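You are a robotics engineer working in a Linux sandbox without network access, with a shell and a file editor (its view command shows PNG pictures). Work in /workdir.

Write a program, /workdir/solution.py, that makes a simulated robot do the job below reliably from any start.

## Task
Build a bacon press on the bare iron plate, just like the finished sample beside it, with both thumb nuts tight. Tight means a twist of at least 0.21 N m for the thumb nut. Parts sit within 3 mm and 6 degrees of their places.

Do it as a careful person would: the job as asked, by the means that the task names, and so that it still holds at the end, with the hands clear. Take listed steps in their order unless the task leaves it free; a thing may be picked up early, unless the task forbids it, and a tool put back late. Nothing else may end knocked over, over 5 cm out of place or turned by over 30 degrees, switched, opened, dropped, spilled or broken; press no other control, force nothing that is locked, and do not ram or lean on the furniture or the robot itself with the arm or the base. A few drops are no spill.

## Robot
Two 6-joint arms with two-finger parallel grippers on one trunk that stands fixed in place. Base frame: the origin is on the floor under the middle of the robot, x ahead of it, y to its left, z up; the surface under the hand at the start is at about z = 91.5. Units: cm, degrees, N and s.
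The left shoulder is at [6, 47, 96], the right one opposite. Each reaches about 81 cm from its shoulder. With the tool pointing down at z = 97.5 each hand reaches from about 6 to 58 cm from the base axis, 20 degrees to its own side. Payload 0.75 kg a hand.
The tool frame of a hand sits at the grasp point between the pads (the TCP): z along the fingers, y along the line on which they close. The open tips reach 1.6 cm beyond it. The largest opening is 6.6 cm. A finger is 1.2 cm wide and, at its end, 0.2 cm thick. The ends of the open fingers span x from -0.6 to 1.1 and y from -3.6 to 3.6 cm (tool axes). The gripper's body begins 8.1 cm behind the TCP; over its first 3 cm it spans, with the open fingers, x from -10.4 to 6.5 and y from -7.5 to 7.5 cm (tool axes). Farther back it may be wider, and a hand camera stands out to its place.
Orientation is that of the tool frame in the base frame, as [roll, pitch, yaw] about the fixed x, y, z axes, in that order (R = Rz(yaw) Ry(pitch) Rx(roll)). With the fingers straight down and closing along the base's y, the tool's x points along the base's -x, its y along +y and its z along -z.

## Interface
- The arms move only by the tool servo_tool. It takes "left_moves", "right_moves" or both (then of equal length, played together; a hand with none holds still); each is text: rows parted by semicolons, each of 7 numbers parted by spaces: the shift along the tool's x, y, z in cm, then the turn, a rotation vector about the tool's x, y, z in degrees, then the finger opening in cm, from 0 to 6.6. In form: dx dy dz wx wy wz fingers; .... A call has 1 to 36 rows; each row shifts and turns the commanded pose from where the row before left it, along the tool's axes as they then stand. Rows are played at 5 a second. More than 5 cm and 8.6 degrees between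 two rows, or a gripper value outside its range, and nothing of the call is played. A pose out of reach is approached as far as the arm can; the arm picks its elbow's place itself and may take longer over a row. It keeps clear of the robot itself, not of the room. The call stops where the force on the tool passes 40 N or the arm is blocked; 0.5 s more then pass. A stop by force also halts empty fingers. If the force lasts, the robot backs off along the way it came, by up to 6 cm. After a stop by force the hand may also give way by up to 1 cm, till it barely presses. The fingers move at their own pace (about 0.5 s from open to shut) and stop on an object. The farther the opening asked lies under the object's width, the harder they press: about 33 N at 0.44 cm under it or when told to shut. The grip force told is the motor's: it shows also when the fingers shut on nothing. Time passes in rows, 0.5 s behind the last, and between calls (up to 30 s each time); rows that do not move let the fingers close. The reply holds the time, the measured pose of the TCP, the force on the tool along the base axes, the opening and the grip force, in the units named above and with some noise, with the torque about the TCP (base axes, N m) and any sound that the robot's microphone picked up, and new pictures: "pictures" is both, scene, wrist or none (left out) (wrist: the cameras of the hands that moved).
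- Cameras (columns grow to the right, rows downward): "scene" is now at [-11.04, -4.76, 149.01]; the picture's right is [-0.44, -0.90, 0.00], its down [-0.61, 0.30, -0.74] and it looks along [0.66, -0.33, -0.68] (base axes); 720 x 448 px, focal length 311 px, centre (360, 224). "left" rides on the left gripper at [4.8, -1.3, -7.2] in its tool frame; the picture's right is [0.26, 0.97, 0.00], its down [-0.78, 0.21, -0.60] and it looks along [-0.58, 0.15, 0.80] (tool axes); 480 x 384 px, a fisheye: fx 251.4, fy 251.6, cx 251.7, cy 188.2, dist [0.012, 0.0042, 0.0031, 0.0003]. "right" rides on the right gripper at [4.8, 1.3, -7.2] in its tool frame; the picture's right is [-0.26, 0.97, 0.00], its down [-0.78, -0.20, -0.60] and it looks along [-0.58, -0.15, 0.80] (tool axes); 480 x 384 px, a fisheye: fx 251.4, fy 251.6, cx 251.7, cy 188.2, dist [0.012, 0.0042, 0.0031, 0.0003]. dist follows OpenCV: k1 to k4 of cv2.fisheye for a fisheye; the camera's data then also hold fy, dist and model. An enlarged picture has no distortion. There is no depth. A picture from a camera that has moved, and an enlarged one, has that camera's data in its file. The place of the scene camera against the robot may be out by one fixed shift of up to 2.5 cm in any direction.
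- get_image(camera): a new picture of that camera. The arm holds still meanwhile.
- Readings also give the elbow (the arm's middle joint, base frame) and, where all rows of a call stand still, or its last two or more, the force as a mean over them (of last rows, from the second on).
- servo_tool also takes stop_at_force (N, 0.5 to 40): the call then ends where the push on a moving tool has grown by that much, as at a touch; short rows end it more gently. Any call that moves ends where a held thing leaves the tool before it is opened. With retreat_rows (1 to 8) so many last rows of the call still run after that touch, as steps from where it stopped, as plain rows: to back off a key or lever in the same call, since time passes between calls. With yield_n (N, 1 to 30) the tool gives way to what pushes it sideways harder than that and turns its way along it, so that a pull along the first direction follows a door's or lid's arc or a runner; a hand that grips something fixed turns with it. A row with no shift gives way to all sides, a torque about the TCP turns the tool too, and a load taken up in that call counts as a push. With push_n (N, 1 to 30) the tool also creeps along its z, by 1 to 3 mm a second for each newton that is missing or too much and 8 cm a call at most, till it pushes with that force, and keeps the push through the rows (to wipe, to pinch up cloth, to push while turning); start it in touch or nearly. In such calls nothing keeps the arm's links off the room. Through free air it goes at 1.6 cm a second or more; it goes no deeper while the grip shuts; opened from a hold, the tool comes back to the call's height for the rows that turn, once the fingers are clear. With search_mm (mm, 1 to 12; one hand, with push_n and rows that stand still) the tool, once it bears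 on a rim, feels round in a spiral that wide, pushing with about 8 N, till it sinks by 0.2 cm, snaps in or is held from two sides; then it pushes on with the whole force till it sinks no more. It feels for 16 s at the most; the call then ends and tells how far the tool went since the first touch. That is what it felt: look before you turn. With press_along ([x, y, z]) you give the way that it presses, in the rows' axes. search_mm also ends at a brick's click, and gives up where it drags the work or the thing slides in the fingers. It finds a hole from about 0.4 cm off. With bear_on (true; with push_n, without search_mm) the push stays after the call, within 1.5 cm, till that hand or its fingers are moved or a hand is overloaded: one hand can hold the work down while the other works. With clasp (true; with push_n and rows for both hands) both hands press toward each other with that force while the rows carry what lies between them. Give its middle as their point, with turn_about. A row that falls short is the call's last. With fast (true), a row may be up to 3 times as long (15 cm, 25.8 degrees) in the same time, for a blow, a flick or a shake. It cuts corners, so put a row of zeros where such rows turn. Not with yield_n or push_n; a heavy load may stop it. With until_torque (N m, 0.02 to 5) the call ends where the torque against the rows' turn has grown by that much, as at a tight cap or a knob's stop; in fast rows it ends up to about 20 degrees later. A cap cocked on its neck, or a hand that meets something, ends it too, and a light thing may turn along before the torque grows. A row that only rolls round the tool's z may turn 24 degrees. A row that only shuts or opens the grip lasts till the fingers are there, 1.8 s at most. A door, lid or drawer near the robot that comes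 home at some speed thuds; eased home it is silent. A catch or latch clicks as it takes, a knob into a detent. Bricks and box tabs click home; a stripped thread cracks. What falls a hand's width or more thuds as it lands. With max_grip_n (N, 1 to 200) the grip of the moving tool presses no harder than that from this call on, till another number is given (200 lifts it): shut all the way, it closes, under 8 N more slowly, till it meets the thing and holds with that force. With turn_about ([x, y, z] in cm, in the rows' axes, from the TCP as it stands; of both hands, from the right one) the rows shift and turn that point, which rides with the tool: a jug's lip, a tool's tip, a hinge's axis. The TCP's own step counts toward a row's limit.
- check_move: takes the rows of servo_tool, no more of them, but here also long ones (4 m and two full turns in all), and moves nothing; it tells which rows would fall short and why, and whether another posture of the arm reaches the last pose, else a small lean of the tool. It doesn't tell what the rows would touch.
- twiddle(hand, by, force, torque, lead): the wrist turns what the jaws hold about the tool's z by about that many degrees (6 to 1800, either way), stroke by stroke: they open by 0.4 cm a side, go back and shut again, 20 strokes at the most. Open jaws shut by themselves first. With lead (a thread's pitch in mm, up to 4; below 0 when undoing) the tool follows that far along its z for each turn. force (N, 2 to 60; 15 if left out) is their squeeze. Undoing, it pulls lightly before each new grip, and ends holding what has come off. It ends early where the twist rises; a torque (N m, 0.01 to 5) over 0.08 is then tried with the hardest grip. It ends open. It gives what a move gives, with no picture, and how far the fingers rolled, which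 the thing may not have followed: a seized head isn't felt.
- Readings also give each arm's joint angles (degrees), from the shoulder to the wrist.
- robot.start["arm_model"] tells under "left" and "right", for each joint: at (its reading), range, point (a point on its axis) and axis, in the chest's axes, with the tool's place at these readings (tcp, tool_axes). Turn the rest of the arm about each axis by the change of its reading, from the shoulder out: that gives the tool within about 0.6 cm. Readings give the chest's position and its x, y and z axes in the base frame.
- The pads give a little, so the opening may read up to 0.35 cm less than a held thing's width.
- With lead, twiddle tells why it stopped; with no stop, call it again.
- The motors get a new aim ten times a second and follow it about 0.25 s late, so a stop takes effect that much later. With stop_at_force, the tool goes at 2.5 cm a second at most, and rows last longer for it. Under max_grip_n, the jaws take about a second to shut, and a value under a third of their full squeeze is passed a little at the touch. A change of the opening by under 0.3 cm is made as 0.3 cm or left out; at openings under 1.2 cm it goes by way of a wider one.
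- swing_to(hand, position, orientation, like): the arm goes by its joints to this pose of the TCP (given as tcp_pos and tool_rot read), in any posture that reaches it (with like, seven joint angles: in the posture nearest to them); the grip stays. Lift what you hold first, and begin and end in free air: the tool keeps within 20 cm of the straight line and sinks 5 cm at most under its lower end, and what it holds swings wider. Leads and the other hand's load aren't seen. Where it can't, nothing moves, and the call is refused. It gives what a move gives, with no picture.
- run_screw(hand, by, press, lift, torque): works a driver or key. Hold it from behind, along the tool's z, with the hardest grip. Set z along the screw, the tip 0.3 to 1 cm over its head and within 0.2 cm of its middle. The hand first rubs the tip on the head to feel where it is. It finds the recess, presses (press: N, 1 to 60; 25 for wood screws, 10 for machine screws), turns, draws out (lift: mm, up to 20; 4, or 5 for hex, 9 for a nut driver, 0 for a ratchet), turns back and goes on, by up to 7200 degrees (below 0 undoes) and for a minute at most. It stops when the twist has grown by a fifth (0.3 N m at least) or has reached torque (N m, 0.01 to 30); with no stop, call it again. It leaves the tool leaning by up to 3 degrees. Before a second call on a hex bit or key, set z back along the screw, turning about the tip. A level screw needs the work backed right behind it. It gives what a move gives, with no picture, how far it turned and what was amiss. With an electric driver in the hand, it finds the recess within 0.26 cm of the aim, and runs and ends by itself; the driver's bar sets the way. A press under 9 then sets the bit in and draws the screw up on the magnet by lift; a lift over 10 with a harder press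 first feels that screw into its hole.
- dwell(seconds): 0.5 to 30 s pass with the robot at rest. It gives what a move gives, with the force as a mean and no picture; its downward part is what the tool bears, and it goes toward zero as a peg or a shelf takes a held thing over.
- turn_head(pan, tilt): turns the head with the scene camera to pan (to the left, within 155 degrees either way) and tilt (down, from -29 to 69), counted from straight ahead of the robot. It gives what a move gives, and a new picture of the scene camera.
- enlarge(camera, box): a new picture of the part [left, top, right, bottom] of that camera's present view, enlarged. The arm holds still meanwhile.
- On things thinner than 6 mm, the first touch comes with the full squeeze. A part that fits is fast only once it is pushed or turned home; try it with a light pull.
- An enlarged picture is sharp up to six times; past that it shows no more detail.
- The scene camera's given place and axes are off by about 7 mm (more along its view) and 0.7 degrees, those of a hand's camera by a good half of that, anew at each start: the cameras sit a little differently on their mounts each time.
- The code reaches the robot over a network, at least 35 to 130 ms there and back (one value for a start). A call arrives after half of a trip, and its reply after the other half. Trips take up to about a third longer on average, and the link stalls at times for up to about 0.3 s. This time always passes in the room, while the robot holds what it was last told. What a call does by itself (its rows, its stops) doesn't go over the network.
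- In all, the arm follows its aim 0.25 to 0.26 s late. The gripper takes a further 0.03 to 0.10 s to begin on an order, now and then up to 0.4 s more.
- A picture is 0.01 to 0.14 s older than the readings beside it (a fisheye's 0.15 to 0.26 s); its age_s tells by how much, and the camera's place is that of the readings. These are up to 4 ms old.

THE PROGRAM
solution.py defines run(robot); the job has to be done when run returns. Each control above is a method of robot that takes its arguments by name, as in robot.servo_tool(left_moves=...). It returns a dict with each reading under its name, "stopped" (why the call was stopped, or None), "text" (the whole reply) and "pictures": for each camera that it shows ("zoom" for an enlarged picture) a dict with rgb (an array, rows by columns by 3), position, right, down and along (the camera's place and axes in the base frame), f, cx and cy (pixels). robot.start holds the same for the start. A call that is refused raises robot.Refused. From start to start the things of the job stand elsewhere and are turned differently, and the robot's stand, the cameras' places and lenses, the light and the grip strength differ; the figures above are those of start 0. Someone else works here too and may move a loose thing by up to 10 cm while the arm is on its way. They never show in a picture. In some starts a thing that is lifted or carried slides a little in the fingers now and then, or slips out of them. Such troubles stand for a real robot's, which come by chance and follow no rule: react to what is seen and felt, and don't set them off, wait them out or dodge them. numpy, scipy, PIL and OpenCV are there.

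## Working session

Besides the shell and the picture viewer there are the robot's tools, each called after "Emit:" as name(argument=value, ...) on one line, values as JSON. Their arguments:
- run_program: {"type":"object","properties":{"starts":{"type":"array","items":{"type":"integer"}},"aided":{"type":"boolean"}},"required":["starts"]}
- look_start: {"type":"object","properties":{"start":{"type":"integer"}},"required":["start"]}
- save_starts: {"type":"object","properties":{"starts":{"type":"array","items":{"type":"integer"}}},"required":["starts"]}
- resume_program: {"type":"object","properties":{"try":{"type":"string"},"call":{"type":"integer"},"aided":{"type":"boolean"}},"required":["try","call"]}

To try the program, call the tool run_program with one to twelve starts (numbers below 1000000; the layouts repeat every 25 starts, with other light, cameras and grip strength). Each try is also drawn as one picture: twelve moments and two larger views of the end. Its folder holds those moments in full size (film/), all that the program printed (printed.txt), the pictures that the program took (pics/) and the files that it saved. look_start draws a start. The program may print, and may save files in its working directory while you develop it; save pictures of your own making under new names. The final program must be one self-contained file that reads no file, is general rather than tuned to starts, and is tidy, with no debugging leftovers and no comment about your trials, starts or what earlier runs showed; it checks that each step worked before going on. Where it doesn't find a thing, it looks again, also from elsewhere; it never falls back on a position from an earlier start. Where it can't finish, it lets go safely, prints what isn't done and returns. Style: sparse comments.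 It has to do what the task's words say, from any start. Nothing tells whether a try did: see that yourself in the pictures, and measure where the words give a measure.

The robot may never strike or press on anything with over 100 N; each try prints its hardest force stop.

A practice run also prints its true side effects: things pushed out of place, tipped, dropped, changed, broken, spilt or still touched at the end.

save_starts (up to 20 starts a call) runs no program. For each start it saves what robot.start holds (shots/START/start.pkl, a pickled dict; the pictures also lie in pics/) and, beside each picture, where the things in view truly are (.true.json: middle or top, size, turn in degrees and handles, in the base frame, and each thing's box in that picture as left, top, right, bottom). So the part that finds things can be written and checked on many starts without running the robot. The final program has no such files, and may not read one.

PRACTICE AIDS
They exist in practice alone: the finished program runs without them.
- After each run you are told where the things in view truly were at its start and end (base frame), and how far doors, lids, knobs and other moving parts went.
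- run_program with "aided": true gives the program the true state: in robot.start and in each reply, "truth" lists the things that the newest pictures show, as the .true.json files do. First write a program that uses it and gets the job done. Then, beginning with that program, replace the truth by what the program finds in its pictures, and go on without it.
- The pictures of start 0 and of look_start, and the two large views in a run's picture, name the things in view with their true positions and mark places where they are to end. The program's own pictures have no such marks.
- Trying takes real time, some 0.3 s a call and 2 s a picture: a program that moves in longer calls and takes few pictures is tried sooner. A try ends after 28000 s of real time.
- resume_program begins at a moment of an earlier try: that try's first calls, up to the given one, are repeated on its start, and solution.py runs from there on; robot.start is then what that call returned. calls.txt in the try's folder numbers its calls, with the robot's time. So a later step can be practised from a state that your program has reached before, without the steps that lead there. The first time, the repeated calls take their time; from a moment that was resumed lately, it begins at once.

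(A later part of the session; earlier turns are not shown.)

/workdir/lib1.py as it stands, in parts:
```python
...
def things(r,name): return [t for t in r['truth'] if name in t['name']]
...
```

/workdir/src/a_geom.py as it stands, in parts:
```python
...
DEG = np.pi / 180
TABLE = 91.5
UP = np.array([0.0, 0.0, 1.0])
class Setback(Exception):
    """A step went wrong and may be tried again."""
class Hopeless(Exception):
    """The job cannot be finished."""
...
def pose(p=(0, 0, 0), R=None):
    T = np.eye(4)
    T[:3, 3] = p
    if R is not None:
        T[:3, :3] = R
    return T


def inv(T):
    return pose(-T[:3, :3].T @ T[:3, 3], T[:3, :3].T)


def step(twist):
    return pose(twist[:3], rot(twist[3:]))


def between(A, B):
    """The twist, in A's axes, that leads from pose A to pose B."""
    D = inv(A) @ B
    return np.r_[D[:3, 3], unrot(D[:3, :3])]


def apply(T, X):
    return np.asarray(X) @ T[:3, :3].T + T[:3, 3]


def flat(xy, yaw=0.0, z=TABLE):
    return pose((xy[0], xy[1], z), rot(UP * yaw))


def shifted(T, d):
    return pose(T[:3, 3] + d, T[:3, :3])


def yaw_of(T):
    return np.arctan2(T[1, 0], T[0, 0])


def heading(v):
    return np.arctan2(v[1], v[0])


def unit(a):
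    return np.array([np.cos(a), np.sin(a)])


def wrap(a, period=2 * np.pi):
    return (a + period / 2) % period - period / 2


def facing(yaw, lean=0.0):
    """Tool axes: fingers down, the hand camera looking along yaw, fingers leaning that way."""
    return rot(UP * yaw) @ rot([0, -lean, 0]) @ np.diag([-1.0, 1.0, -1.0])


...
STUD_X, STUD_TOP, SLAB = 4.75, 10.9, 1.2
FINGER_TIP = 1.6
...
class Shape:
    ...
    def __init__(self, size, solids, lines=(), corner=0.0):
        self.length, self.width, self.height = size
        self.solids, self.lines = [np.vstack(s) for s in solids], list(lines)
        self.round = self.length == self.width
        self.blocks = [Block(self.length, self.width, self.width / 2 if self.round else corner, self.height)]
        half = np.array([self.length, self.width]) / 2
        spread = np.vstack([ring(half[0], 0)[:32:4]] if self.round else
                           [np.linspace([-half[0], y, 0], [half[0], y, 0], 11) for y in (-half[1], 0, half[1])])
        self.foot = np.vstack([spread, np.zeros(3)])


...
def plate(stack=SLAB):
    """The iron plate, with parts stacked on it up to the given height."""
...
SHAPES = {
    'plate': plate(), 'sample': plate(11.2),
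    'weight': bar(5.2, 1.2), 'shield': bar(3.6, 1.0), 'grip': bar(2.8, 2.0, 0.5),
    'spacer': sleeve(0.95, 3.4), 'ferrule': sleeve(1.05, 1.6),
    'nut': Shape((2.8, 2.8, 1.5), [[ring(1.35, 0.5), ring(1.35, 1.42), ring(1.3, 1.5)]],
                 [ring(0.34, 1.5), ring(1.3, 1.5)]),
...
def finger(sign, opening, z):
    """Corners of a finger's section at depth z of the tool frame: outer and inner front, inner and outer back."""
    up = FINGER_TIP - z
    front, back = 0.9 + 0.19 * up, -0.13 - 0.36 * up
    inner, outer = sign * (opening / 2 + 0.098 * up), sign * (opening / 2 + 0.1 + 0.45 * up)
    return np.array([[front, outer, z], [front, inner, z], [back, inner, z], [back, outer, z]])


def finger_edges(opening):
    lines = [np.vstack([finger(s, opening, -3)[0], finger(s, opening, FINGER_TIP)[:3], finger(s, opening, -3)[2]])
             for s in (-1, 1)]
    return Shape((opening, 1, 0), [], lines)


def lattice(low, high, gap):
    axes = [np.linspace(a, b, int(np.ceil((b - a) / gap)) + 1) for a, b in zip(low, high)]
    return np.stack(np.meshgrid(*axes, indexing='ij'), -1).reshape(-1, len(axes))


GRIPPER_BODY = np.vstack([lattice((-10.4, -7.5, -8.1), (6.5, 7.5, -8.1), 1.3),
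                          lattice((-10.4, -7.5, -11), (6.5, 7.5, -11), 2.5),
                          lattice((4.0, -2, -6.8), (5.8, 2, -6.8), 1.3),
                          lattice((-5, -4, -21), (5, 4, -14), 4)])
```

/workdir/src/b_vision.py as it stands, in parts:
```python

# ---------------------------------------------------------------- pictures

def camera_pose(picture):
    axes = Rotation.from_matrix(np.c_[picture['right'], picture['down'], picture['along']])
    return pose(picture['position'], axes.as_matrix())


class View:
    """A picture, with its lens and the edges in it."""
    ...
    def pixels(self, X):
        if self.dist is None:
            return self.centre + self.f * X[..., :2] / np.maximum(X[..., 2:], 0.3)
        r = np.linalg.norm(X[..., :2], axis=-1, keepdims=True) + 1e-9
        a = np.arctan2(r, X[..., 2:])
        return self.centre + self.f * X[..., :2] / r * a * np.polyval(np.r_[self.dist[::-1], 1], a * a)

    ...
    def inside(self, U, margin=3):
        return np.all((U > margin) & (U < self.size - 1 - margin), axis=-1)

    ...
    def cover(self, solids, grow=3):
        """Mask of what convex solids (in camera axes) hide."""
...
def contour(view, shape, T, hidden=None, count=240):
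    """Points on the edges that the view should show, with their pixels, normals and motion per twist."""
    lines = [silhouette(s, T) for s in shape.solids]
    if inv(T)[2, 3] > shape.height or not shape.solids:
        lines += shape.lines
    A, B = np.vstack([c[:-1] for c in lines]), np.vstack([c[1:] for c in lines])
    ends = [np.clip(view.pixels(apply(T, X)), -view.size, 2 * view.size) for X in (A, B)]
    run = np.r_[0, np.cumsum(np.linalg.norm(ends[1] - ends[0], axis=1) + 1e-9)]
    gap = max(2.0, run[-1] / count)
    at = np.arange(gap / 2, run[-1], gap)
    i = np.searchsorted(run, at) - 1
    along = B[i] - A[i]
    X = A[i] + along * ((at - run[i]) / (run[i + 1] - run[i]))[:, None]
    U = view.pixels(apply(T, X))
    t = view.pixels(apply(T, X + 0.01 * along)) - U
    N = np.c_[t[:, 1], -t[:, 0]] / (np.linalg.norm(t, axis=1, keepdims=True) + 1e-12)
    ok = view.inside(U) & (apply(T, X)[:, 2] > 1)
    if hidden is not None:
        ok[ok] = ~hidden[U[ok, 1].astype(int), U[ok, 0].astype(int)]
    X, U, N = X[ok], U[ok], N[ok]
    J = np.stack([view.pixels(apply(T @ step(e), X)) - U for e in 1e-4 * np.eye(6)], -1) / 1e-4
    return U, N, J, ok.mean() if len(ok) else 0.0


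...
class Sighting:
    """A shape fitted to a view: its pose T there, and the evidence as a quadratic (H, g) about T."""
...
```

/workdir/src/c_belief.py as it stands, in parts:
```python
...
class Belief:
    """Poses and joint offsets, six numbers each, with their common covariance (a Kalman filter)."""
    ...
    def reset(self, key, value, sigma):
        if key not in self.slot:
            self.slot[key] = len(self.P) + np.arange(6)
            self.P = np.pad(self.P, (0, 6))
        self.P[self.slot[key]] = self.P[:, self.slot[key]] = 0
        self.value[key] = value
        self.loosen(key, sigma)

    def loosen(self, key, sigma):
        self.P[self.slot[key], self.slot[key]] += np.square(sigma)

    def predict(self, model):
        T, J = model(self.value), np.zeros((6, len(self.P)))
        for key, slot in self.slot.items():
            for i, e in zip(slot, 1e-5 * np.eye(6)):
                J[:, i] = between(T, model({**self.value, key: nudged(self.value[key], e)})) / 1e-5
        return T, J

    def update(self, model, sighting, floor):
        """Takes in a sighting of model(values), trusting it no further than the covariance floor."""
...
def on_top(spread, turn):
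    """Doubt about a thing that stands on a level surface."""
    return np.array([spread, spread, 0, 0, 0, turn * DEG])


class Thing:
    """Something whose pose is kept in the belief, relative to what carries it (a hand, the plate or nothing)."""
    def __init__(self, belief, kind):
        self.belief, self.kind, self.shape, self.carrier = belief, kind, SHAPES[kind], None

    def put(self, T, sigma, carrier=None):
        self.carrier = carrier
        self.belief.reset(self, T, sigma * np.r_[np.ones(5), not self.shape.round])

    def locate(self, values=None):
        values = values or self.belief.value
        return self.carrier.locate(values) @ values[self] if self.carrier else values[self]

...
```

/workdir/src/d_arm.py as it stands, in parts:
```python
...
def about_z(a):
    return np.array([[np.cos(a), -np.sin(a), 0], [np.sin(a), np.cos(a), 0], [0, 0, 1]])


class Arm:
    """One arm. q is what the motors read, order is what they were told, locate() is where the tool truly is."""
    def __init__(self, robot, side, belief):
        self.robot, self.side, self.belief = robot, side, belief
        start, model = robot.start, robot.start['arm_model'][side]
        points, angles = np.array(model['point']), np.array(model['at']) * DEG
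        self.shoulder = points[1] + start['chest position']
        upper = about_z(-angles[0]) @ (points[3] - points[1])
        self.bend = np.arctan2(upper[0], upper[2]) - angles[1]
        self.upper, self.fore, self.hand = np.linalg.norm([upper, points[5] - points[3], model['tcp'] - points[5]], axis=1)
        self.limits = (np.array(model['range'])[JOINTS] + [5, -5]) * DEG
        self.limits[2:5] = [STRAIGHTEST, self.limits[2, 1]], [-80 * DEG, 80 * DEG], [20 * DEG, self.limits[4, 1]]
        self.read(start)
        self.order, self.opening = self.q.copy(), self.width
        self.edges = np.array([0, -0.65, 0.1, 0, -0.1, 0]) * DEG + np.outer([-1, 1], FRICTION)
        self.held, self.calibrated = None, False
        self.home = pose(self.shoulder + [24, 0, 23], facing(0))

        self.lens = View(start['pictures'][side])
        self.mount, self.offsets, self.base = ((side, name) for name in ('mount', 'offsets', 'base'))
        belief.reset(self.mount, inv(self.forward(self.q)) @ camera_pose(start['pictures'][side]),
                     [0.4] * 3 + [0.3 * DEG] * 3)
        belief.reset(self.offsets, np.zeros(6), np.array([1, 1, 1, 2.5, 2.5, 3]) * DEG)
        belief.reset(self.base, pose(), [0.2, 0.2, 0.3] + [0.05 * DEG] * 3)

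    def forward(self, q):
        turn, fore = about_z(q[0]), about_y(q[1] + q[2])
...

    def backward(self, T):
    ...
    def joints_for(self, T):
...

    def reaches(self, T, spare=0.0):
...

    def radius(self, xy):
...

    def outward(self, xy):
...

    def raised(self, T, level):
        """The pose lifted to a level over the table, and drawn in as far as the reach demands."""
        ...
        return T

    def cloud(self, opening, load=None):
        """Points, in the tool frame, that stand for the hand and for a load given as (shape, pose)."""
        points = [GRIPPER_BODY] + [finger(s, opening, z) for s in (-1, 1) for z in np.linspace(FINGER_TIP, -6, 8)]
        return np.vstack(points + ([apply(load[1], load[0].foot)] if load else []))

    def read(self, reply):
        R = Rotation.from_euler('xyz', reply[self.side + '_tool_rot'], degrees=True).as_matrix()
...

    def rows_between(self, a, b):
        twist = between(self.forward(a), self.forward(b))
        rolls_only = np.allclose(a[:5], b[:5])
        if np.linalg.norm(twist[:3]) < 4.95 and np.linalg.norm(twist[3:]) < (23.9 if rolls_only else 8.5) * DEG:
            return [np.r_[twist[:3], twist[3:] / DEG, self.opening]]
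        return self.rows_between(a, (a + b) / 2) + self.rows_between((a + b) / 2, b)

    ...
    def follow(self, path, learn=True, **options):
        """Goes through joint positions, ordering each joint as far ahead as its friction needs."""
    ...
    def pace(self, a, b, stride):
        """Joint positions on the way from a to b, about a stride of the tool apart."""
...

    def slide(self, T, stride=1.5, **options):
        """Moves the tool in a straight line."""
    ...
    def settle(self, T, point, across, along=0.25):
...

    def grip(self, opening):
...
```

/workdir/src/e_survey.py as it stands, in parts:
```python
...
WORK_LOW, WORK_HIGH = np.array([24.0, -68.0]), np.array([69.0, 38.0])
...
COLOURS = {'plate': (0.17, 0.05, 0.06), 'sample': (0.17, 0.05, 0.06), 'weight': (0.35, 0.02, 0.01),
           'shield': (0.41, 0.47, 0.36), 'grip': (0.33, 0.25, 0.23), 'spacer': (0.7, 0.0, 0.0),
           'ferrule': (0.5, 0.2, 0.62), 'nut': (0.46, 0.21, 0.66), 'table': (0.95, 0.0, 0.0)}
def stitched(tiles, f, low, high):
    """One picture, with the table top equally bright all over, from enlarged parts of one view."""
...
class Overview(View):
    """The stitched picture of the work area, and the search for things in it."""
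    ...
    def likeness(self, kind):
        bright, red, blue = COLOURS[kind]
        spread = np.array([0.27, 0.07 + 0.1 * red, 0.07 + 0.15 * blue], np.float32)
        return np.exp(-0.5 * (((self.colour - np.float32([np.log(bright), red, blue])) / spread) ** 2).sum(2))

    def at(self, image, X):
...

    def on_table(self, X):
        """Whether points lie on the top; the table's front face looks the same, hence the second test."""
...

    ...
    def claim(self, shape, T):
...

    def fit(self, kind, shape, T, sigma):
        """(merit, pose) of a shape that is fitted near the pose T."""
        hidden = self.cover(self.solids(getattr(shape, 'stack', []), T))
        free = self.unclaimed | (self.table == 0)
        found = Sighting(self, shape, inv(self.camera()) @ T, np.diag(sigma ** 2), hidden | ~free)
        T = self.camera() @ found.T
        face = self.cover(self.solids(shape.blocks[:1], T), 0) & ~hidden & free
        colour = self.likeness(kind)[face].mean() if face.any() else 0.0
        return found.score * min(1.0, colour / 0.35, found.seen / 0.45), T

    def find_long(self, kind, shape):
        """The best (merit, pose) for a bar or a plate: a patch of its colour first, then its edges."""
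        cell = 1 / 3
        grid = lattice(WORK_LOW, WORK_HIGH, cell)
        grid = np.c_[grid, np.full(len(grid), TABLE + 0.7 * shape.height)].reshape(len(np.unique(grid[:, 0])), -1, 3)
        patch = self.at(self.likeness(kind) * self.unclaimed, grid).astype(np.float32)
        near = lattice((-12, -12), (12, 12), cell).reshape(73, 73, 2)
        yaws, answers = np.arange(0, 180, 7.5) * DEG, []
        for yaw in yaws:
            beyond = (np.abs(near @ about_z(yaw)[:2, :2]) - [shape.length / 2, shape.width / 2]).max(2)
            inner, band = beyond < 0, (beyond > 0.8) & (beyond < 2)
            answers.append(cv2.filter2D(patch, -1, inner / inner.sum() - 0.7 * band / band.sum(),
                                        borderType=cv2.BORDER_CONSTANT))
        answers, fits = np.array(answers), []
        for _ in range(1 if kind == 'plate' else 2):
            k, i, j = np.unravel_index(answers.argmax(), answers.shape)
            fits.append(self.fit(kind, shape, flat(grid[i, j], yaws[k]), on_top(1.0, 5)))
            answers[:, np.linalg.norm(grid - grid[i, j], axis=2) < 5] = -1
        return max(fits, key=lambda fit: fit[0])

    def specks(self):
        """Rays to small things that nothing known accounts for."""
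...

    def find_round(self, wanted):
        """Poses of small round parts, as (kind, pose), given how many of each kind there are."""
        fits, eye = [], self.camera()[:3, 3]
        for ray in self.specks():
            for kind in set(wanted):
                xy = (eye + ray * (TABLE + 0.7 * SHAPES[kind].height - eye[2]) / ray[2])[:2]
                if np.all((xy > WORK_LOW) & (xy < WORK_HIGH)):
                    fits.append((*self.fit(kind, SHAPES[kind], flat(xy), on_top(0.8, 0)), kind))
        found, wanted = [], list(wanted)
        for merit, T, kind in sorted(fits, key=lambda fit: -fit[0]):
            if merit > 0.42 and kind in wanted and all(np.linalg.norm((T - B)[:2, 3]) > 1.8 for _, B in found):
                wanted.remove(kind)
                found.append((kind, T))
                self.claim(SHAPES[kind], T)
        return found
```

```bash
cd /workdir && python3 - <<'E'
import re
def sub(f,a,b):
    s=open(f).read(); assert s.count(a)==1,(f,a,s.count(a)); open(f,'w').write(s.replace(a,b))
sub('src/b_vision.py',"""        ok[ok] = ~hidden[U[ok, 1].astype(int), U[ok, 0].astype(int)]""","""        ok[ok] = ~hidden(apply(T, X[ok]), tuple(U[ok, ::-1].T.astype(int)))""")
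sub('src/c_belief.py',"""        self.belief, self.kind, self.shape, self.carrier = belief, kind, SHAPES[kind], None

    def put(self, T, sigma, carrier=None):
        self.carrier = carrier
""","""        self.belief, self.kind, self.shape = belief, kind, SHAPES[kind]
        self.known, self.carrier = False, None

    def put(self, T, sigma, carrier=None):
        self.known, self.carrier = True, carrier
""")
sub('src/d_arm.py',"""        belief.reset(self.mount, inv(self.forward(self.q)) @ camera_pose(start['pictures'][side]),
                     [0.4] * 3 + [0.3 * DEG] * 3)""","""        self.told_mount = inv(self.forward(self.q)) @ camera_pose(start['pictures'][side])
        belief.reset(self.mount, self.told_mount, [0.4] * 3 + [0.3 * DEG] * 3)""")
sub('src/d_arm.py',"""    def cloud(self, opening, load=None):
        \"\"\"Points, in the tool frame, that stand for the hand and for a load given as (shape, pose).\"\"\"
        points = [GRIPPER_BODY] + [finger(s, opening, z) for s in (-1, 1) for z in np.linspace(FINGER_TIP, -6, 8)]
        return np.vstack(points + ([apply(load[1], load[0].foot)] if load else []))

""","")
sub('src/d_arm.py',"""    def rows_between(self, a, b):""","""    def picture(self, box=None):
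        if box is None:
            picture = self.robot.get_image(camera=self.side)['pictures'][self.side]
        else:
            picture = self.robot.enlarge(camera=self.side, box=[int(v) for v in box])['pictures']['zoom']
        self.q = self.backward(camera_pose(picture) @ inv(self.told_mount))
        return picture

    def rows_between(self, a, b):""")
sub('src/a_geom.py',"""def finger_edges(opening):""","""def finger_solid(sign, opening):
    knuckle = [[x, sign * (opening / 2 + 3.5), -5.5] for x in (-2, 3.2)]
    return np.vstack([finger(sign, opening, FINGER_TIP), finger(sign, opening, -5.5), knuckle])


def finger_edges(opening):""")
s=open('src/e_survey.py').read()
a=s.index("    def fit(self, kind, shape, T, sigma):"); b=s.index("    def find_long")
s=s[:a]+'''    def fit(self, kind, shape, T, sigma):
        """The sighting of a shape near the pose T, with its place in the room and its merit."""
        hidden = self.cover(self.solids(shape.stack, T)) | ~self.unclaimed & (self.table > 0)
        found = Sighting(self, shape, inv(self.camera()) @ T, np.diag(sigma ** 2), lambda X, pixels: hidden[pixels])
        found.place = self.camera() @ found.T
        face = self.cover(self.solids(shape.blocks[:1], found.place), 0) & ~hidden
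        colour = self.likeness(kind)[face].mean() if face.any() else 0.0
        found.merit = found.score * min(1.0, colour / 0.35, found.seen / 0.45)
        return found

'''+s[b:]
s=s.replace('"""The best (merit, pose) for a bar or a plate: a patch of its colour first, then its edges."""','"""The best sighting of a bar or a plate: a patch of its colour first, then its edges."""')
s=s.replace("return max(fits, key=lambda fit: fit[0])","return max(fits, key=lambda fit: fit.merit)")
s=s.replace('''        bright, red, blue = COLOURS[kind]
        spread = np.array([0.27, 0.07 + 0.1 * red, 0.07 + 0.15 * blue], np.float32)
        return np.exp(-0.5 * (((self.colour - np.float32([np.log(bright), red, blue])) / spread) ** 2).sum(2))
''','''        if kind not in self.maps:
            bright, red, blue = COLOURS[kind]
            off = (self.colour - [np.log(bright), red, blue]) / [0.27, 0.07 + 0.1 * red, 0.07 + 0.15 * blue]
            self.maps[kind] = np.exp(-0.5 * (off ** 2).sum(2)).astype(np.float32)
        return self.maps[kind]
''')
a=s.index("    def find_round")
s=s[:a]+'''    def find_round(self, kinds):
        """Sightings of small round parts, as (kind, sighting), the best first and none on top of another."""
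        fits, eye = [], self.camera()[:3, 3]
        for ray in self.specks():
            for kind in kinds:
                xy = (eye + ray * (TABLE + 0.7 * SHAPES[kind].height - eye[2]) / ray[2])[:2]
                if np.all((xy > WORK_LOW) & (xy < WORK_HIGH)):
                    fits.append((kind, self.fit(kind, SHAPES[kind], flat(xy), on_top(0.8, 0))))
        best = []
        for kind, fit in sorted(fits, key=lambda pair: -pair[1].merit):
            if fit.merit > 0.42 and all(np.linalg.norm((fit.place - other.place)[:2, 3]) > 1.8 for _, other in best):
                best.append((kind, fit))
        return best
'''
open('src/e_survey.py','w').write(s)
sub('src/a_geom.py',"""        self.round = self.length == self.width
""","""        self.round, self.stack = self.length == self.width, []
""")
E
cat > src/f_watch.py <<'E'


# ---------------------------------------------------------------- keeping track of things

# The stack as on the sample, from below: part, place along the plate, height of its underside.
STEPS = [('weight', 0, 1.2), ('spacer', -STUD_X, 2.4), ('spacer', STUD_X, 2.4), ('shield', 0, 5.1),
         ('ferrule', -STUD_X, 6.1), ('ferrule', STUD_X, 6.1), ('grip', 0, 7.7),
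         ('nut', -STUD_X, 9.7), ('nut', STUD_X, 9.7)]


def doubt(T, across, along, turn):
    """The covariance that remains for a pose T in a camera, however well its edges fit."""
    ray = T[:3, :3].T @ T[:3, 3] / np.linalg.norm(T[:3, 3])
    floor = np.diag([across ** 2] * 3 + [(turn * DEG) ** 2] * 3)
    floor[:3, :3] += along ** 2 * np.outer(ray, ray)
    return floor


class Watcher:
    """Knows where things are, from the head camera and the hand cameras."""

    def __init__(self, robot):
        self.robot, self.belief = robot, Belief()
        self.arms = self.right, self.left = [Arm(robot, side, self.belief) for side in ('right', 'left')]
        self.things = [Thing(self.belief, kind) for kind in ['plate', 'sample'] + [row[0] for row in STEPS]]
        self.plate, self.mounted = self.things[0], []
        picture = robot.turn_head(pan=-10, tilt=45)['pictures']['scene']
        self.head, self.told_head, self.overview = View(picture), camera_pose(picture), None
        self.belief.reset('scene', self.told_head, [1.6] * 3 + [0.7 * DEG] * 3)

    def standing(self, *apart):
        return [thing for thing in self.things if thing.known and thing.carrier not in self.arms and thing not in apart]

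    def stack_height(self):
        return max([SLAB] + [row[2] + SHAPES[row[0]].height for row in STEPS[:len(self.mounted)]])

    def survey(self):
        """Looks over the whole work area with the head camera."""
        X = apply(inv(self.told_head), lattice((*WORK_LOW + 2, TABLE), (*WORK_HIGH - 2, TABLE + 2), 200))
        low, high = (X[:, :2] / X[:, 2:]).min(0), (X[:, :2] / X[:, 2:]).max(0)
        half, tiles = 0.4 * self.head.size / self.head.size[0], []
        for middle in lattice((low + half) / half, (high - half) / half, 1.85) * half:
            U = np.clip(self.head.centre + self.head.f * middle, self.head.f * half, self.head.size - self.head.f * half)
            box = [int(v) for v in np.r_[U - self.head.f * half, U + self.head.f * half]]
            tiles.append(self.robot.enlarge(camera='scene', box=box)['pictures']['zoom'])
        self.overview = Overview(stitched(tiles, 900, low, high), lambda values=None: (values or self.belief.value)['scene'])
        self.search(self.overview, [thing for thing in self.things if thing.carrier is None])

    def search(self, view, things):
        """Finds things again where they were, or else anywhere in the view."""
        shapes = {thing: plate(self.stack_height()) if thing is self.plate else thing.shape for thing in things}
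        missing = list(things)

        def accept(thing, found):
            turn = yaw_of(found.place) - yaw_of(thing.locate()) if thing in self.belief.value else 0.0
            flip = pose(R=about_z(np.pi * np.round(turn / np.pi)))
            thing.put(found.place, on_top(10, 30))
            self.belief.update(lambda values: inv(view.camera(values)) @ thing.locate(values), found,
                               doubt(found.T, 0.15, 1.0, 1.0))
            if np.cos(turn) < 0:
                spread = self.belief.slot[thing][[0, 1, 3, 4]]
                self.belief.value[thing] = self.belief.value[thing] @ flip
                self.belief.P[spread] *= -1
                self.belief.P[:, spread] *= -1
            view.claim(shapes[thing], thing.locate())
            missing.remove(thing)

        for thing in sorted((t for t in things if t.known), key=lambda t: t.xy[0]):
            found = view.fit(thing.kind, shapes[thing], thing.locate(), on_top(0.4, 2))
            if found.merit > 0.38:
                accept(thing, found)
        for thing in [t for t in missing if not t.shape.round]:
            found = view.find_long(thing.kind, shapes[thing])
            if found.merit > 0.38:
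                accept(thing, found)
        for _ in range(2):
            kinds = sorted({thing.kind for thing in missing if thing.shape.round})
            for kind, found in view.find_round(kinds) if kinds else []:
                alike = [thing for thing in missing if thing.kind == kind]
                if alike:
                    accept(min(alike, key=lambda t: np.linalg.norm(t.xy - found.place[:2, 3]) if t.known else 0), found)

    def screen(self, arm, view, thing):
        """A test for which points of a thing the hand or other things hide from the hand camera."""
        camera, others = arm.camera(), self.standing(thing)
        solids = [apply(inv(self.belief.value[arm.mount]), finger_solid(s, arm.width)) for s in (-1, 1)]
        if arm.held not in (None, thing):
            solids.append(apply(inv(camera) @ arm.held.locate(), arm.held.shape.blocks[0].solid))
        mask = view.cover(solids, int(view.f / 70))

        def hidden(X, pixels):
            shares = np.maximum(1 - np.arange(0.5, 14, 0.5) / np.linalg.norm(X, axis=1, keepdims=True), 0)
            rays = apply(camera, X[:, None] * shares[..., None])
            return np.any([mask[pixels]] + [other.distance(rays).min(1) < 0.1 for other in others], axis=0)
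        return hidden

    def expect(self, arm, thing):
        def model(values):
            return inv(arm.camera(values)) @ thing.locate(values)
        T, J = self.belief.predict(model)
        return model, T, 1.5 ** 2 * J @ self.belief.P @ J.T

    def sight(self, arm, view, thing, least=0.4):
        """Fits a thing in a hand camera's view, and takes that in if the fit is good."""
        model, T, cov = self.expect(arm, thing)
        distance = np.linalg.norm(T[:3, 3])
        floor = doubt(T, 0.003 * distance, 0.04 * distance / min(thing.shape.length, 6), 2.0 if thing.shape.round else 0.3)
        found = Sighting(view, thing.shape, T, cov + floor, self.screen(arm, view, thing))
        good = found.score > least and found.seen > 0.2
        if good:
            self.belief.update(model, found, floor)
        return good

    def look(self, arm, thing):
        """Takes a picture of a thing, enlarged if it is small, and tells whether it is where it should be."""
        box = None
        if thing.shape.round:
            _, T, cov = self.expect(arm, thing)
            U = arm.lens.pixels(apply(T, thing.shape.blocks[0].solid))
            margin = 8 + 2.5 * arm.lens.f * np.sqrt(np.trace(cov[:3, :3])) / np.linalg.norm(T[:3, 3])
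            half = np.clip(np.ptp(U, axis=0).max() / 2 + margin, 50, 130)
            middle = np.clip(U.mean(0), half, arm.lens.size - half)
            box = np.r_[middle - half, middle + half]
        return self.sight(arm, View(arm.picture(box)), thing)

    def look_around(self, arm):
        """Learns the arm's errors from all that its camera shows. Returns how many things that was."""
        view, eye = View(arm.picture()), arm.camera()[:3, 3]
        near = [thing for thing in self.standing() if np.linalg.norm(thing.xy - eye[:2]) < 42]
        count = 0
        for thing in sorted(near, key=lambda t: (t.shape.round, np.linalg.norm(t.xy - eye[:2]))):
            middle = arm.lens.pixels(apply(inv(arm.camera()), thing.locate()[:3, 3]))
            if thing.kind != 'sample' and view.inside(middle, 35) and (count or not thing.shape.round):
                count += self.sight(arm, view, thing, 0.5)
        return count

    def look_at_fingers(self, arm):
        def model(values):
            return inv(values[arm.mount])
        T, J = self.belief.predict(model)
        found = Sighting(View(arm.picture()), finger_edges(arm.width), T, 1.5 ** 2 * J @ self.belief.P @ J.T)
        if found.score > 0.55:
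            self.belief.update(model, found, doubt(T, 0.05, 0.12, 0.6))
        return found.score > 0.55
E
cat > src/g_plan.py <<'E'


# ---------------------------------------------------------------- planning

# Height of the finger tips over a part's underside, and how far up the pads its middle lies.
HOLDS = {'weight': (0.25, 0.45), 'shield': (0.2, 0.4), 'grip': (0.45, 0.6), 'spacer': (1.2, 0.8),
         'ferrule': (0.4, 0.6), 'nut': (0.5, 0.5), 'plate': (1.2, 0.8)}
LEANS = np.array([0, 15, -15, 30, 45]) * DEG
HOVER, CRUISE = STUD_TOP + 1.3, 17.0
STATION = 33.0, 47.5  # distances from the shoulder at which a stud can be worked on from straight above


def holding(kind, W, yaw, lean):
    """The tool's pose when it holds a part that stands at W."""
    tip, depth = HOLDS[kind]
    R, pad = facing(yaw, lean), 0.1 if kind == 'nut' and not lean else 0.35
    contact = W[:3, 3] + UP * (tip + depth * np.cos(lean) + 0.55 * abs(np.sin(lean)))
    return pose(contact - R @ [pad, 0, FINGER_TIP - depth], R)


def backed(T, kind):
    return T @ pose((0, 0, -9 if kind == 'plate' else -SHAPES[kind].height - 2.2))


def opening_for(kind):
    return 4.0 if kind == 'plate' else min(6.6, SHAPES[kind].width + 1.6)


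def line(A, B, count):
    return [A @ step(between(A, B) * t) for t in np.linspace(0, 1, count)]


class Planner(Watcher):
    """Chooses grasps, free places and the plate's way, by reach and by clearance."""

    def room(self, poses, opening, load=None, apart=()):
        """The least gap between things and the hand, or a load given as points in the tool frame."""
        fingers = [finger(s, opening, z) for s in (-1, 1) for z in np.linspace(FINGER_TIP, -6, 8)]
        cloud = np.vstack([GRIPPER_BODY] + fingers + ([] if load is None else [load]))
        X = np.array([apply(T, cloud) for T in poses])
        bulk = np.broadcast_to(0.6 * (np.arange(len(cloud)) < len(GRIPPER_BODY)), X.shape[:2])
        low = X[..., 2] < TABLE + 15
        gaps = [thing.distance(X[low]) - bulk[low] for thing in self.standing(*apart)]
        return min(np.min(gaps, initial=3.0), X[bulk > 0][:, 2].min() - TABLE - 0.6)

    def descent(self, arm, T):
        return [arm.locate(q=q) for q in arm.pace(arm.joints_for(arm.raised(T, CRUISE)), arm.joints_for(T), 2.0)]

    def room_to_hold(self, arm, thing, W, yaw, lean):
        """The clearance for taking a thing at W or leaving it there; negative if that cannot be done."""
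        T = holding(thing.kind, W, yaw, lean)
        back = backed(T, thing.kind)
        if not (arm.reaches(T, 5) and arm.reaches(back, 5)):
            return -1.0
        apart = () if thing is self.plate else (thing,)
        gap = self.room(line(T, back, 5) + self.descent(arm, back), opening_for(thing.kind), apart=apart)
        if gap > 0 and apart:
            load = apply(inv(T) @ flat(W[:2, 3], yaw), thing.shape.foot)
            gap = min(gap, self.room(self.descent(arm, T), thing.shape.width, load, apart))
        return gap

    def yaws(self, arm, thing, W):
        if thing.shape.round or thing is self.plate:
            return arm.outward(W[:2, 3]) + np.arange(-150, 151, 15) * DEG
        return yaw_of(W) + np.array([0, np.pi])

    def best_yaw(self, arm, thing, W, clearance):
        """(cost, yaw) with much clearance and little roll, or None."""
        options = []
        for yaw in sorted(self.yaws(arm, thing, W), key=lambda yaw: abs(wrap(yaw - arm.outward(W[:2, 3])))):
            gap = clearance(yaw)
            if gap > 0.25:
                options.append((2 * max(0, 1.5 - gap) + 0.3 * abs(wrap(yaw - arm.outward(W[:2, 3]))), yaw))
            if gap > 1.5:
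                break
        return min(options, default=None)

    def grasp(self, arm, thing, W, lean):
        return self.best_yaw(arm, thing, W, lambda yaw: self.room_to_hold(arm, thing, W, yaw, lean))

    def on_stud(self, x, height):
        return self.plate.locate() @ pose((x, 0, height))

    def plan_mount(self, part, x, seat):
        """(cost, yaw to take it, lean, yaw to mount it) if the right arm can do that in one go."""
        arm, plans = self.right, []
        for lean in LEANS[:1 if part.kind == 'nut' else 3]:
            def clearance(yaw):
                poses = [holding(part.kind, self.on_stud(x, z), yaw, lean) for z in np.linspace(max(seat, 3.4), HOVER, 5)]
                reached = all(arm.reaches(T, 1) for T in poses)
                return self.room(poses, opening_for(part.kind), apart=[part] + self.mounted) if reached else -1.0
            take = self.grasp(arm, part, part.locate(), lean)
            leave = take and self.best_yaw(arm, part, self.on_stud(x, seat), clearance)
            if leave:
                plans.append((take[0] + leave[0] + 6 * abs(lean), take[1], lean, leave[1]))
        return min(plans, default=None)

    def spots(self, part, lane):
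        """Free places on the table as (cost, pose); the cheap ones are in easy reach of the right arm."""
        grid, spots = lattice(WORK_LOW, WORK_HIGH - [9, 0], 2.0), []
        far = self.right.radius(grid)
        cost = np.maximum(far - 49, 0) + np.maximum(36 - far, 0) + 0.05 * np.linalg.norm(grid - part.xy, axis=1)
        cost += 0.2 * np.clip(grid[:, 1] + 32, 0, 20) * bool(lane)
        origins = np.c_[grid, np.full(len(grid), TABLE)][:, None]
        for yaw in [0] if part.shape.round else np.arange(0, 180, 22.5) * DEG:
            X = origins + part.shape.foot @ about_z(yaw).T
            gaps = [thing.distance(X) - 1.5 * (thing.shape.width > 9) for thing in self.standing(part)]
            gaps += [self.plate.shape.blocks[0].distance(apply(inv(P), X)) - 2 for P in lane]
            gap = np.min(gaps, axis=(0, 2))
            free = (gap > 1.8) & self.overview.on_table(X - [2, 0, 0]).all(1)
            free &= self.overview.at(self.overview.bare, X).mean(1) > 0.8
            spots += [(cost[i] + 1.5 * max(0, 4.5 - gap[i]), flat(grid[i], yaw)) for i in np.nonzero(free)[0]]
        return sorted(spots, key=lambda spot: spot[0])

    def plan_spot(self, arm, part, lean, spots):
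        """(cost, pose, yaw) of the best of the spots at which the arm can leave the part, or None."""
        for cost, W in spots:
            leave = arm.radius(W[:2, 3]) < 58 + 22 * lean and self.grasp(arm, part, W, lean)
            if leave:
                return cost + leave[0], W, leave[1]
        return None

    def plan_relay(self, part, lane=()):
        """(arm, yaw to take it, lean, spot, yaw to leave it) for moving a part to a better place, or None."""
        spots, plans = self.spots(part, lane), []
        for arm in self.arms:
            for lean in LEANS:
                take = self.grasp(arm, part, part.locate(), lean)
                leave = take and self.plan_spot(arm, part, lean, spots)
                if leave:
                    plans.append((take[0] + leave[0] + 5 * abs(lean), arm, take[1], lean, *leave[1:]))
        return min(plans, key=lambda plan: plan[0])[1:] if plans else None

    def in_station(self, P, spare=0.0):
        far = self.right.radius(apply(P, [[-STUD_X, 0, 0], [STUD_X, 0, 0]]))
        return STATION[0] + spare < far.min() and far.max() < STATION[1] - spare

    def sweep(self, x, shift):
        """Poses that the plate may take when it is pulled by a stud, keeping its bearing or trailing behind."""
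        P, stud, poses = self.plate.locate(), self.on_stud(x, 0)[:3, 3], []
        slant = wrap(heading(P[:3, 3] - stud) - heading(-shift))
        for t in np.linspace(0, 1, int(np.linalg.norm(shift) / 3) + 2)[1:]:
            turn = 2 * np.arctan(np.tan(slant / 2) * np.exp(-t * np.linalg.norm(shift) / 12)) - slant
            poses += [pose(stud + t * shift, about_z(a)) @ pose(-stud) @ P for a in (0, turn)]
        return poses

    def lanes(self):
        """Ways to pull the plate into the station, as (stud, shift, swept poses, parts in the way), the best first."""
        others, slab, lanes = self.standing(self.plate, *self.mounted), self.plate.shape.blocks[0], []
        feet = np.vstack([apply(thing.locate(), thing.shape.foot) for thing in others])
        owners = np.repeat(np.arange(len(others)), [len(thing.shape.foot) for thing in others])
        grid = lattice(WORK_LOW, WORK_HIGH, 1.5)
        for goal in grid[np.abs(self.right.radius(grid) - np.mean(STATION)) < 6]:
            for x in (-STUD_X, STUD_X):
                shift = np.r_[goal - self.on_stud(x, 0)[:2, 3], 0]
                poses = self.sweep(x, shift)
                rim = np.array([apply(P, self.plate.shape.foot) - [1.5, 0, 0] for P in poses[-2:]])
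                if not all(self.in_station(P, 1.0) for P in poses[-2:]) or not self.overview.on_table(rim).all():
                    continue
                gaps = np.array([slab.distance(apply(inv(P), feet)) for P in poses])
                before = slab.distance(apply(inv(self.plate.locate()), feet))
                close = (gaps.min(0) < np.minimum(2.0, before - 0.3)) | (gaps[-2:].min(0) < np.minimum(3.0, before - 0.3))
                blocking = [others[i] for i in np.unique(owners[close])]
                if all(thing.kind != 'sample' for thing in blocking):
                    lanes.append((np.linalg.norm(shift) + 7 * len(blocking), x, shift, poses, blocking))
        return [lane[1:] for lane in sorted(lanes, key=lambda lane: lane[0])]

    def plan_pull(self, x, shift):
        """(arm, yaw, lean, shift) for as much of the shift as one grip on the stud allows, or None."""
        W, plans, length = self.on_stud(x, self.stack_height()), [], np.linalg.norm(shift)
        marks = np.linspace(0, min(length, 15), 6)[1:]
        for arm in self.arms:
            for lean in LEANS:
                grasp = self.grasp(arm, self.plate, W, lean)
                if grasp:
                    T = holding('plate', W, grasp[1], lean)
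                    poses = [shifted(T, shift * mark / length) for mark in marks]
                    fine = [arm.reaches(P, 3) and arm.reaches(backed(P, 'plate'))
                            and self.room([P], 4.0, apart=[self.plate] + self.mounted) > 0.8 for P in poses]
                    done = np.cumprod(fine).sum()
                    if done > 1:
                        cost = grasp[0] + 3 * abs(lean) + 2 * (arm is self.left) - 2 * done
                        plans.append((cost, arm, grasp[1], lean, shift * marks[done - 1] / length))
        return min(plans, key=lambda plan: plan[0])[1:] if plans else None
E
cat > src/h_build.py <<'E'


# ---------------------------------------------------------------- building

TIGHT = 0.3  # N m, with a margin over the 0.21 that is asked for
IN_HAND = np.array([0.08, 0.08, 0.1, 1 * DEG, 1 * DEG, 1 * DEG])
SLIPPED = np.array([0.05, 0.05, 0.2, 2 * DEG, 2 * DEG, 0.5 * DEG])


class Builder(Planner):
    def __init__(self, robot):
        super().__init__(robot)
        self.tight = []

    def travel(self, arm, goal):
        stops = [arm.q] + [arm.joints_for(T) for T in (arm.raised(arm.locate(), CRUISE), arm.raised(goal, CRUISE), goal)]
        stride = 2.5 if arm.held and arm.held.kind == 'weight' else 4.0
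        arm.follow([q for a, b in zip(stops, stops[1:]) for q in arm.pace(a, b, stride)] or stops[-1:])

    def go_home(self):
        for arm in self.arms:
            if np.linalg.norm((arm.locate() - arm.home)[:3, 3]) > 7:
                self.travel(arm, arm.home)

    def calibrate(self, arm):
        """Measures the hand camera against the fingers, and the joints against the things on the table."""
        if arm.calibrated:
            return
        bars = [thing for thing in self.standing() if not thing.shape.round and thing.kind != 'sample']
        nearest, seen, arm.opening = min(bars, key=lambda thing: arm.radius(thing.xy)), 0, 3.0
        for thing, turn, lean in ((nearest, 0, 0), (self.plate, 0, 15), (nearest, 65, 0), (nearest, -65, 0)):
            yaw = arm.outward(thing.xy) + turn * DEG
            self.travel(arm, arm.raised(pose((*thing.xy - 13 * unit(yaw), TABLE), facing(yaw, lean * DEG)), CRUISE))
            arm.calibrated = arm.calibrated or self.look_at_fingers(arm)
            seen += bool(self.look_around(arm))
        arm.calibrated = arm.calibrated and seen > 1
        if not arm.calibrated:
            raise Setback('the %s hand camera shows too little' % arm.side)

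    def require(self, arm, thing):
        """Looks at a thing, once more with wider doubt if need be, and gives it up as moved if it is not there."""
        if self.look(arm, thing):
            return
        self.belief.loosen(thing, on_top(0.5, 3))
        self.belief.loosen(arm.offsets, np.full(6, 0.3 * DEG))
        if not self.look(arm, thing):
            thing.known = thing is self.plate
            raise Setback('the %s is not where it was' % thing.kind)

    def close_on(self, arm, thing, place, yaw, lean):
        """Brings the fingers round a thing, whose grasped spot is place(), and shuts them."""
        def aim():
            along = yaw + wrap(yaw_of(place()) - yaw, np.pi)
            return holding(thing.kind, place(), yaw if thing.shape.round or thing is self.plate else along, lean)
        arm.opening = opening_for(thing.kind)
        self.travel(arm, backed(aim(), thing.kind))
        for _ in range(3):
            self.require(arm, thing)
            off = between(arm.locate(), backed(aim(), thing.kind))
            if np.linalg.norm(off[:2]) < 0.6 and np.linalg.norm(off[3:]) < 3 * DEG:
                break
            arm.slide(backed(aim(), thing.kind))
        arm.slide(aim() @ pose((0, 0, -0.9)))
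        if not thing.shape.round or arm.width > 0:
            self.look(arm, thing)
        arm.settle(aim(), (0, 0, 1), 0.1, 0.12)
        if abs((arm.locate() - aim())[2, 3]) > 0.4:
            raise Setback('the fingers do not get down to the %s' % thing.kind)
        arm.grip(0.0)
        if abs(arm.width + 0.1 - (0.6 if thing is self.plate else thing.shape.width)) > 0.4:
            raise Setback('the fingers missed the %s' % thing.kind)

    def take(self, arm, part, yaw, lean):
        self.close_on(arm, part, part.locate, yaw, lean)
        T = arm.locate()
        held = inv(T) @ flat(part.xy, heading(-T[:3, 0]))
        held[1, 3] = 0
        part.put(held, IN_HAND, arm)
        arm.held = part
        self.load_changed(arm, part)
        arm.slide(arm.raised(T, T[2, 3] - TABLE + 3.0), 1.0)
        self.check_held(arm)

    def load_changed(self, arm, part):
        if part.kind == 'weight':
            self.belief.loosen(arm.offsets, np.array([0, 0.4, 0.4, 0.2, 0.4, 0]) * DEG)

    def check_held(self, arm):
        for sigma in (SLIPPED, 4 * SLIPPED):
            self.belief.loosen(arm.held, sigma)
            if arm.width > arm.held.shape.width - 0.5 and self.look(arm, arm.held):
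                return
        raise Setback('the %s has slipped' % arm.held.kind)

    def setting(self, part, W, yaw):
        """The tool's pose that puts the held part at W, with the hand turned near yaw."""
        tool = inv(self.belief.value[part])
        turn = wrap(yaw - heading(-(W @ tool)[:3, 0]))
        return W @ pose(R=about_z(turn if part.shape.round else np.pi * np.round(turn / np.pi))) @ tool

    def let_go(self, arm, T, sigma, carrier=None):
        part, arm.held = arm.held, None
        part.put(T, sigma, carrier)
        arm.grip(opening_for(part.kind))
        self.load_changed(arm, part)

    def put_down(self, arm, W, yaw):
        part = arm.held
        self.travel(arm, arm.raised(self.setting(part, W, yaw), 4.5))
        self.check_held(arm)
        arm.slide(self.setting(part, shifted(W, 0.5 * UP), yaw), 1.0)
        arm.slide(self.setting(part, shifted(W, -0.15 * UP), yaw), 0.3, learn=False)
        self.let_go(arm, flat(part.xy, yaw_of(part.locate())), on_top(0.3, 3))
        arm.slide(backed(arm.locate(), part.kind))
        self.require(arm, part)

    def relay(self, part, lane=()):
        plan = self.plan_relay(part, lane)
        if plan and not plan[0].calibrated:
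            self.calibrate(plan[0])
        elif plan:
            arm, yaw, lean, W, turn = plan
            self.take(arm, part, yaw, lean)
            self.put_down(arm, W, turn)
        return bool(plan)

    def fetch_plate(self):
        """One step toward having the plate where the right hand can work on it: clear its way, or pull it."""
        for x, shift, lane, blocking in self.lanes()[:60]:
            plan = self.plan_pull(x, shift)
            if blocking and self.plan_pull_possible(x) and any(self.relay(part, lane) for part in blocking):
                return
            if plan and not blocking:
                arm, yaw, lean, shift = plan
                if not arm.calibrated:
                    return self.calibrate(arm)
                self.close_on(arm, self.plate, lambda: self.on_stud(x, self.stack_height()), yaw, lean)
                T = arm.locate()
                arm.slide(shifted(T, shift), 0.8, learn=False)
                self.plate.put(shifted(self.plate.locate(), (arm.locate() - T)[:3, 3] * [1, 1, 0]), on_top(1, 15))
                arm.grip(opening_for('plate'))
                return arm.slide(backed(arm.locate(), 'plate'))
        raise Setback('there is no way to bring the plate within reach')

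    def plan_pull_possible(self, x):
        W = self.on_stud(x, self.stack_height())
        return any(self.grasp(arm, self.plate, W, lean) for arm in self.arms for lean in LEANS)

    def thread(self, part, x, yaw):
        """Brings the held part's holes over the tips of the studs."""
        arm = self.right

        def aim(height):
            return self.setting(part, self.on_stud(x, height), yaw)
        tips = STUD_TOP - 0.7 * (part.kind == 'shield')
        for attempt in range(4):
            aside = arm.raised(aim(HOVER) @ pose((0, -5 if not part.shape.round else -3, 0)), 0)
            arm.slide(aside) if attempt else self.travel(arm, aside)
            self.check_held(arm)
            self.require(arm, self.plate)
            arm.slide(aim(HOVER))
            self.look(arm, self.plate)
            point = self.belief.value[part][:3, 3]
            arm.slide(aim(tips + 0.8), 0.5)
            arm.settle(aim(tips + 0.4), point, 0.05)
            arm.slide(aim(tips - 0.7), 0.25, learn=False)
            if part.locate()[2, 3] < TABLE + tips - 0.35:
                return aim
            arm.slide(aim(HOVER))
        raise Setback('the %s does not go on the stud' % part.kind)

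    def mount(self, part, x, seat, yaw):
        arm = self.right
        aim = self.thread(part, x, yaw)
        if part.kind == 'nut':
            arm.held = None
            part.put(pose((x, 0, STUD_TOP - 0.75)), IN_HAND, self.plate)
            self.mounted.append(part)
            return self.run_down(part)
        arm.slide(aim(seat + 0.1), 0.6, learn=False)
        self.let_go(arm, pose((x, 0, seat)), IN_HAND, self.plate)
        self.mounted.append(part)
        arm.slide(shifted(arm.locate(), 3 * UP))
        self.look(arm, part)
        arm.slide(shifted(arm.locate(), UP * (TABLE + HOVER + 1.6 - arm.locate()[2, 3])))

    def run_down(self, nut):
        raise Hopeless('todo')

    def advance(self):
        if not self.plate.known:
            raise Setback('the plate is not to be seen')
        if not self.right.calibrated:
            return self.calibrate(self.right)
        if not self.in_station(self.plate.locate()):
            return self.fetch_plate()
        kind, x, seat = STEPS[len(self.mounted)]
        parts = [thing for thing in self.standing(*self.mounted) if thing.kind == kind]
        plans = [(plan, part) for part in parts for plan in [self.plan_mount(part, x, seat)] if plan]
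        if plans:
            (_, yaw, lean, turn), part = min(plans, key=lambda pair: pair[0][0])
            self.take(self.right, part, yaw, lean)
            return self.mount(part, x, seat, turn)
        if not any(self.relay(part) for part in parts):
            raise Setback('no %s can be reached' % kind)

    def turn(self):
        self.go_home()
        self.survey()
        self.advance()
E
cat > dev.py <<'E'
import pickle,glob,sys,time
def build():
    return ''.join(open(f).read() for f in sorted(glob.glob('/workdir/src/*.py')))
for _f in sorted(glob.glob('/workdir/src/*.py')): exec(compile(open(_f).read(),_f,'exec'))
np.set_printoptions(precision=2,suppress=True,linewidth=220)
def draw(view,sightings,scale=1):
    im=cv2.resize(np.clip(view.rgb,0,255).astype(np.uint8),None,fx=scale,fy=scale,interpolation=cv2.INTER_CUBIC)
    for s in sightings:
        if hasattr(s,'points'):
            for u,w in zip(*s.points): cv2.circle(im,tuple(np.round((u+.5)*scale*8-4).astype(int)),7,(0,255,0) if w>0.25 else (255,0,0),-1,cv2.LINE_AA,3)
    return im
def sheet(ims,cols,name='/workdir/pics/m.png'):
    h=max(i.shape[0] for i in ims); w=max(i.shape[1] for i in ims)
    ims=[cv2.copyMakeBorder(i,0,h-i.shape[0],0,w-i.shape[1],0) for i in ims]
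    while len(ims)%cols: ims.append(np.zeros((h,w,3),np.uint8))
    cv2.imwrite(name,np.vstack([np.hstack(ims[i:i+cols]) for i in range(0,len(ims),cols)])[...,::-1])
E
python3 -c "import dev"; python3 - <<'E'
import pickle
L=pickle.load(open('/workdir/runs/012_start0/log.pkl','rb'))
for n,k,r in L: print(n,k,list(r.get('pictures',{})))
E
du -sh runs; df -h /workdir | tail -1
```

```text
start {} ['scene', 'right', 'left']
swing_to {'hand': 'right', 'position': [30, -47, 119], 'orientation': [180, 0, 180]} []
turn_head {'pan': -10, 'tilt': 45} ['scene']
enlarge {'camera': 'scene', 'box': [372, 136, 596, 276]} ['zoom']
enlarge {'camera': 'scene', 'box': [249, 151, 473, 291]} ['zoom']
enlarge {'camera': 'scene', 'box': [129, 166, 353, 305]} ['zoom']
320M	runs
/dev/vda        252G  1.8G   80G   3% /
```

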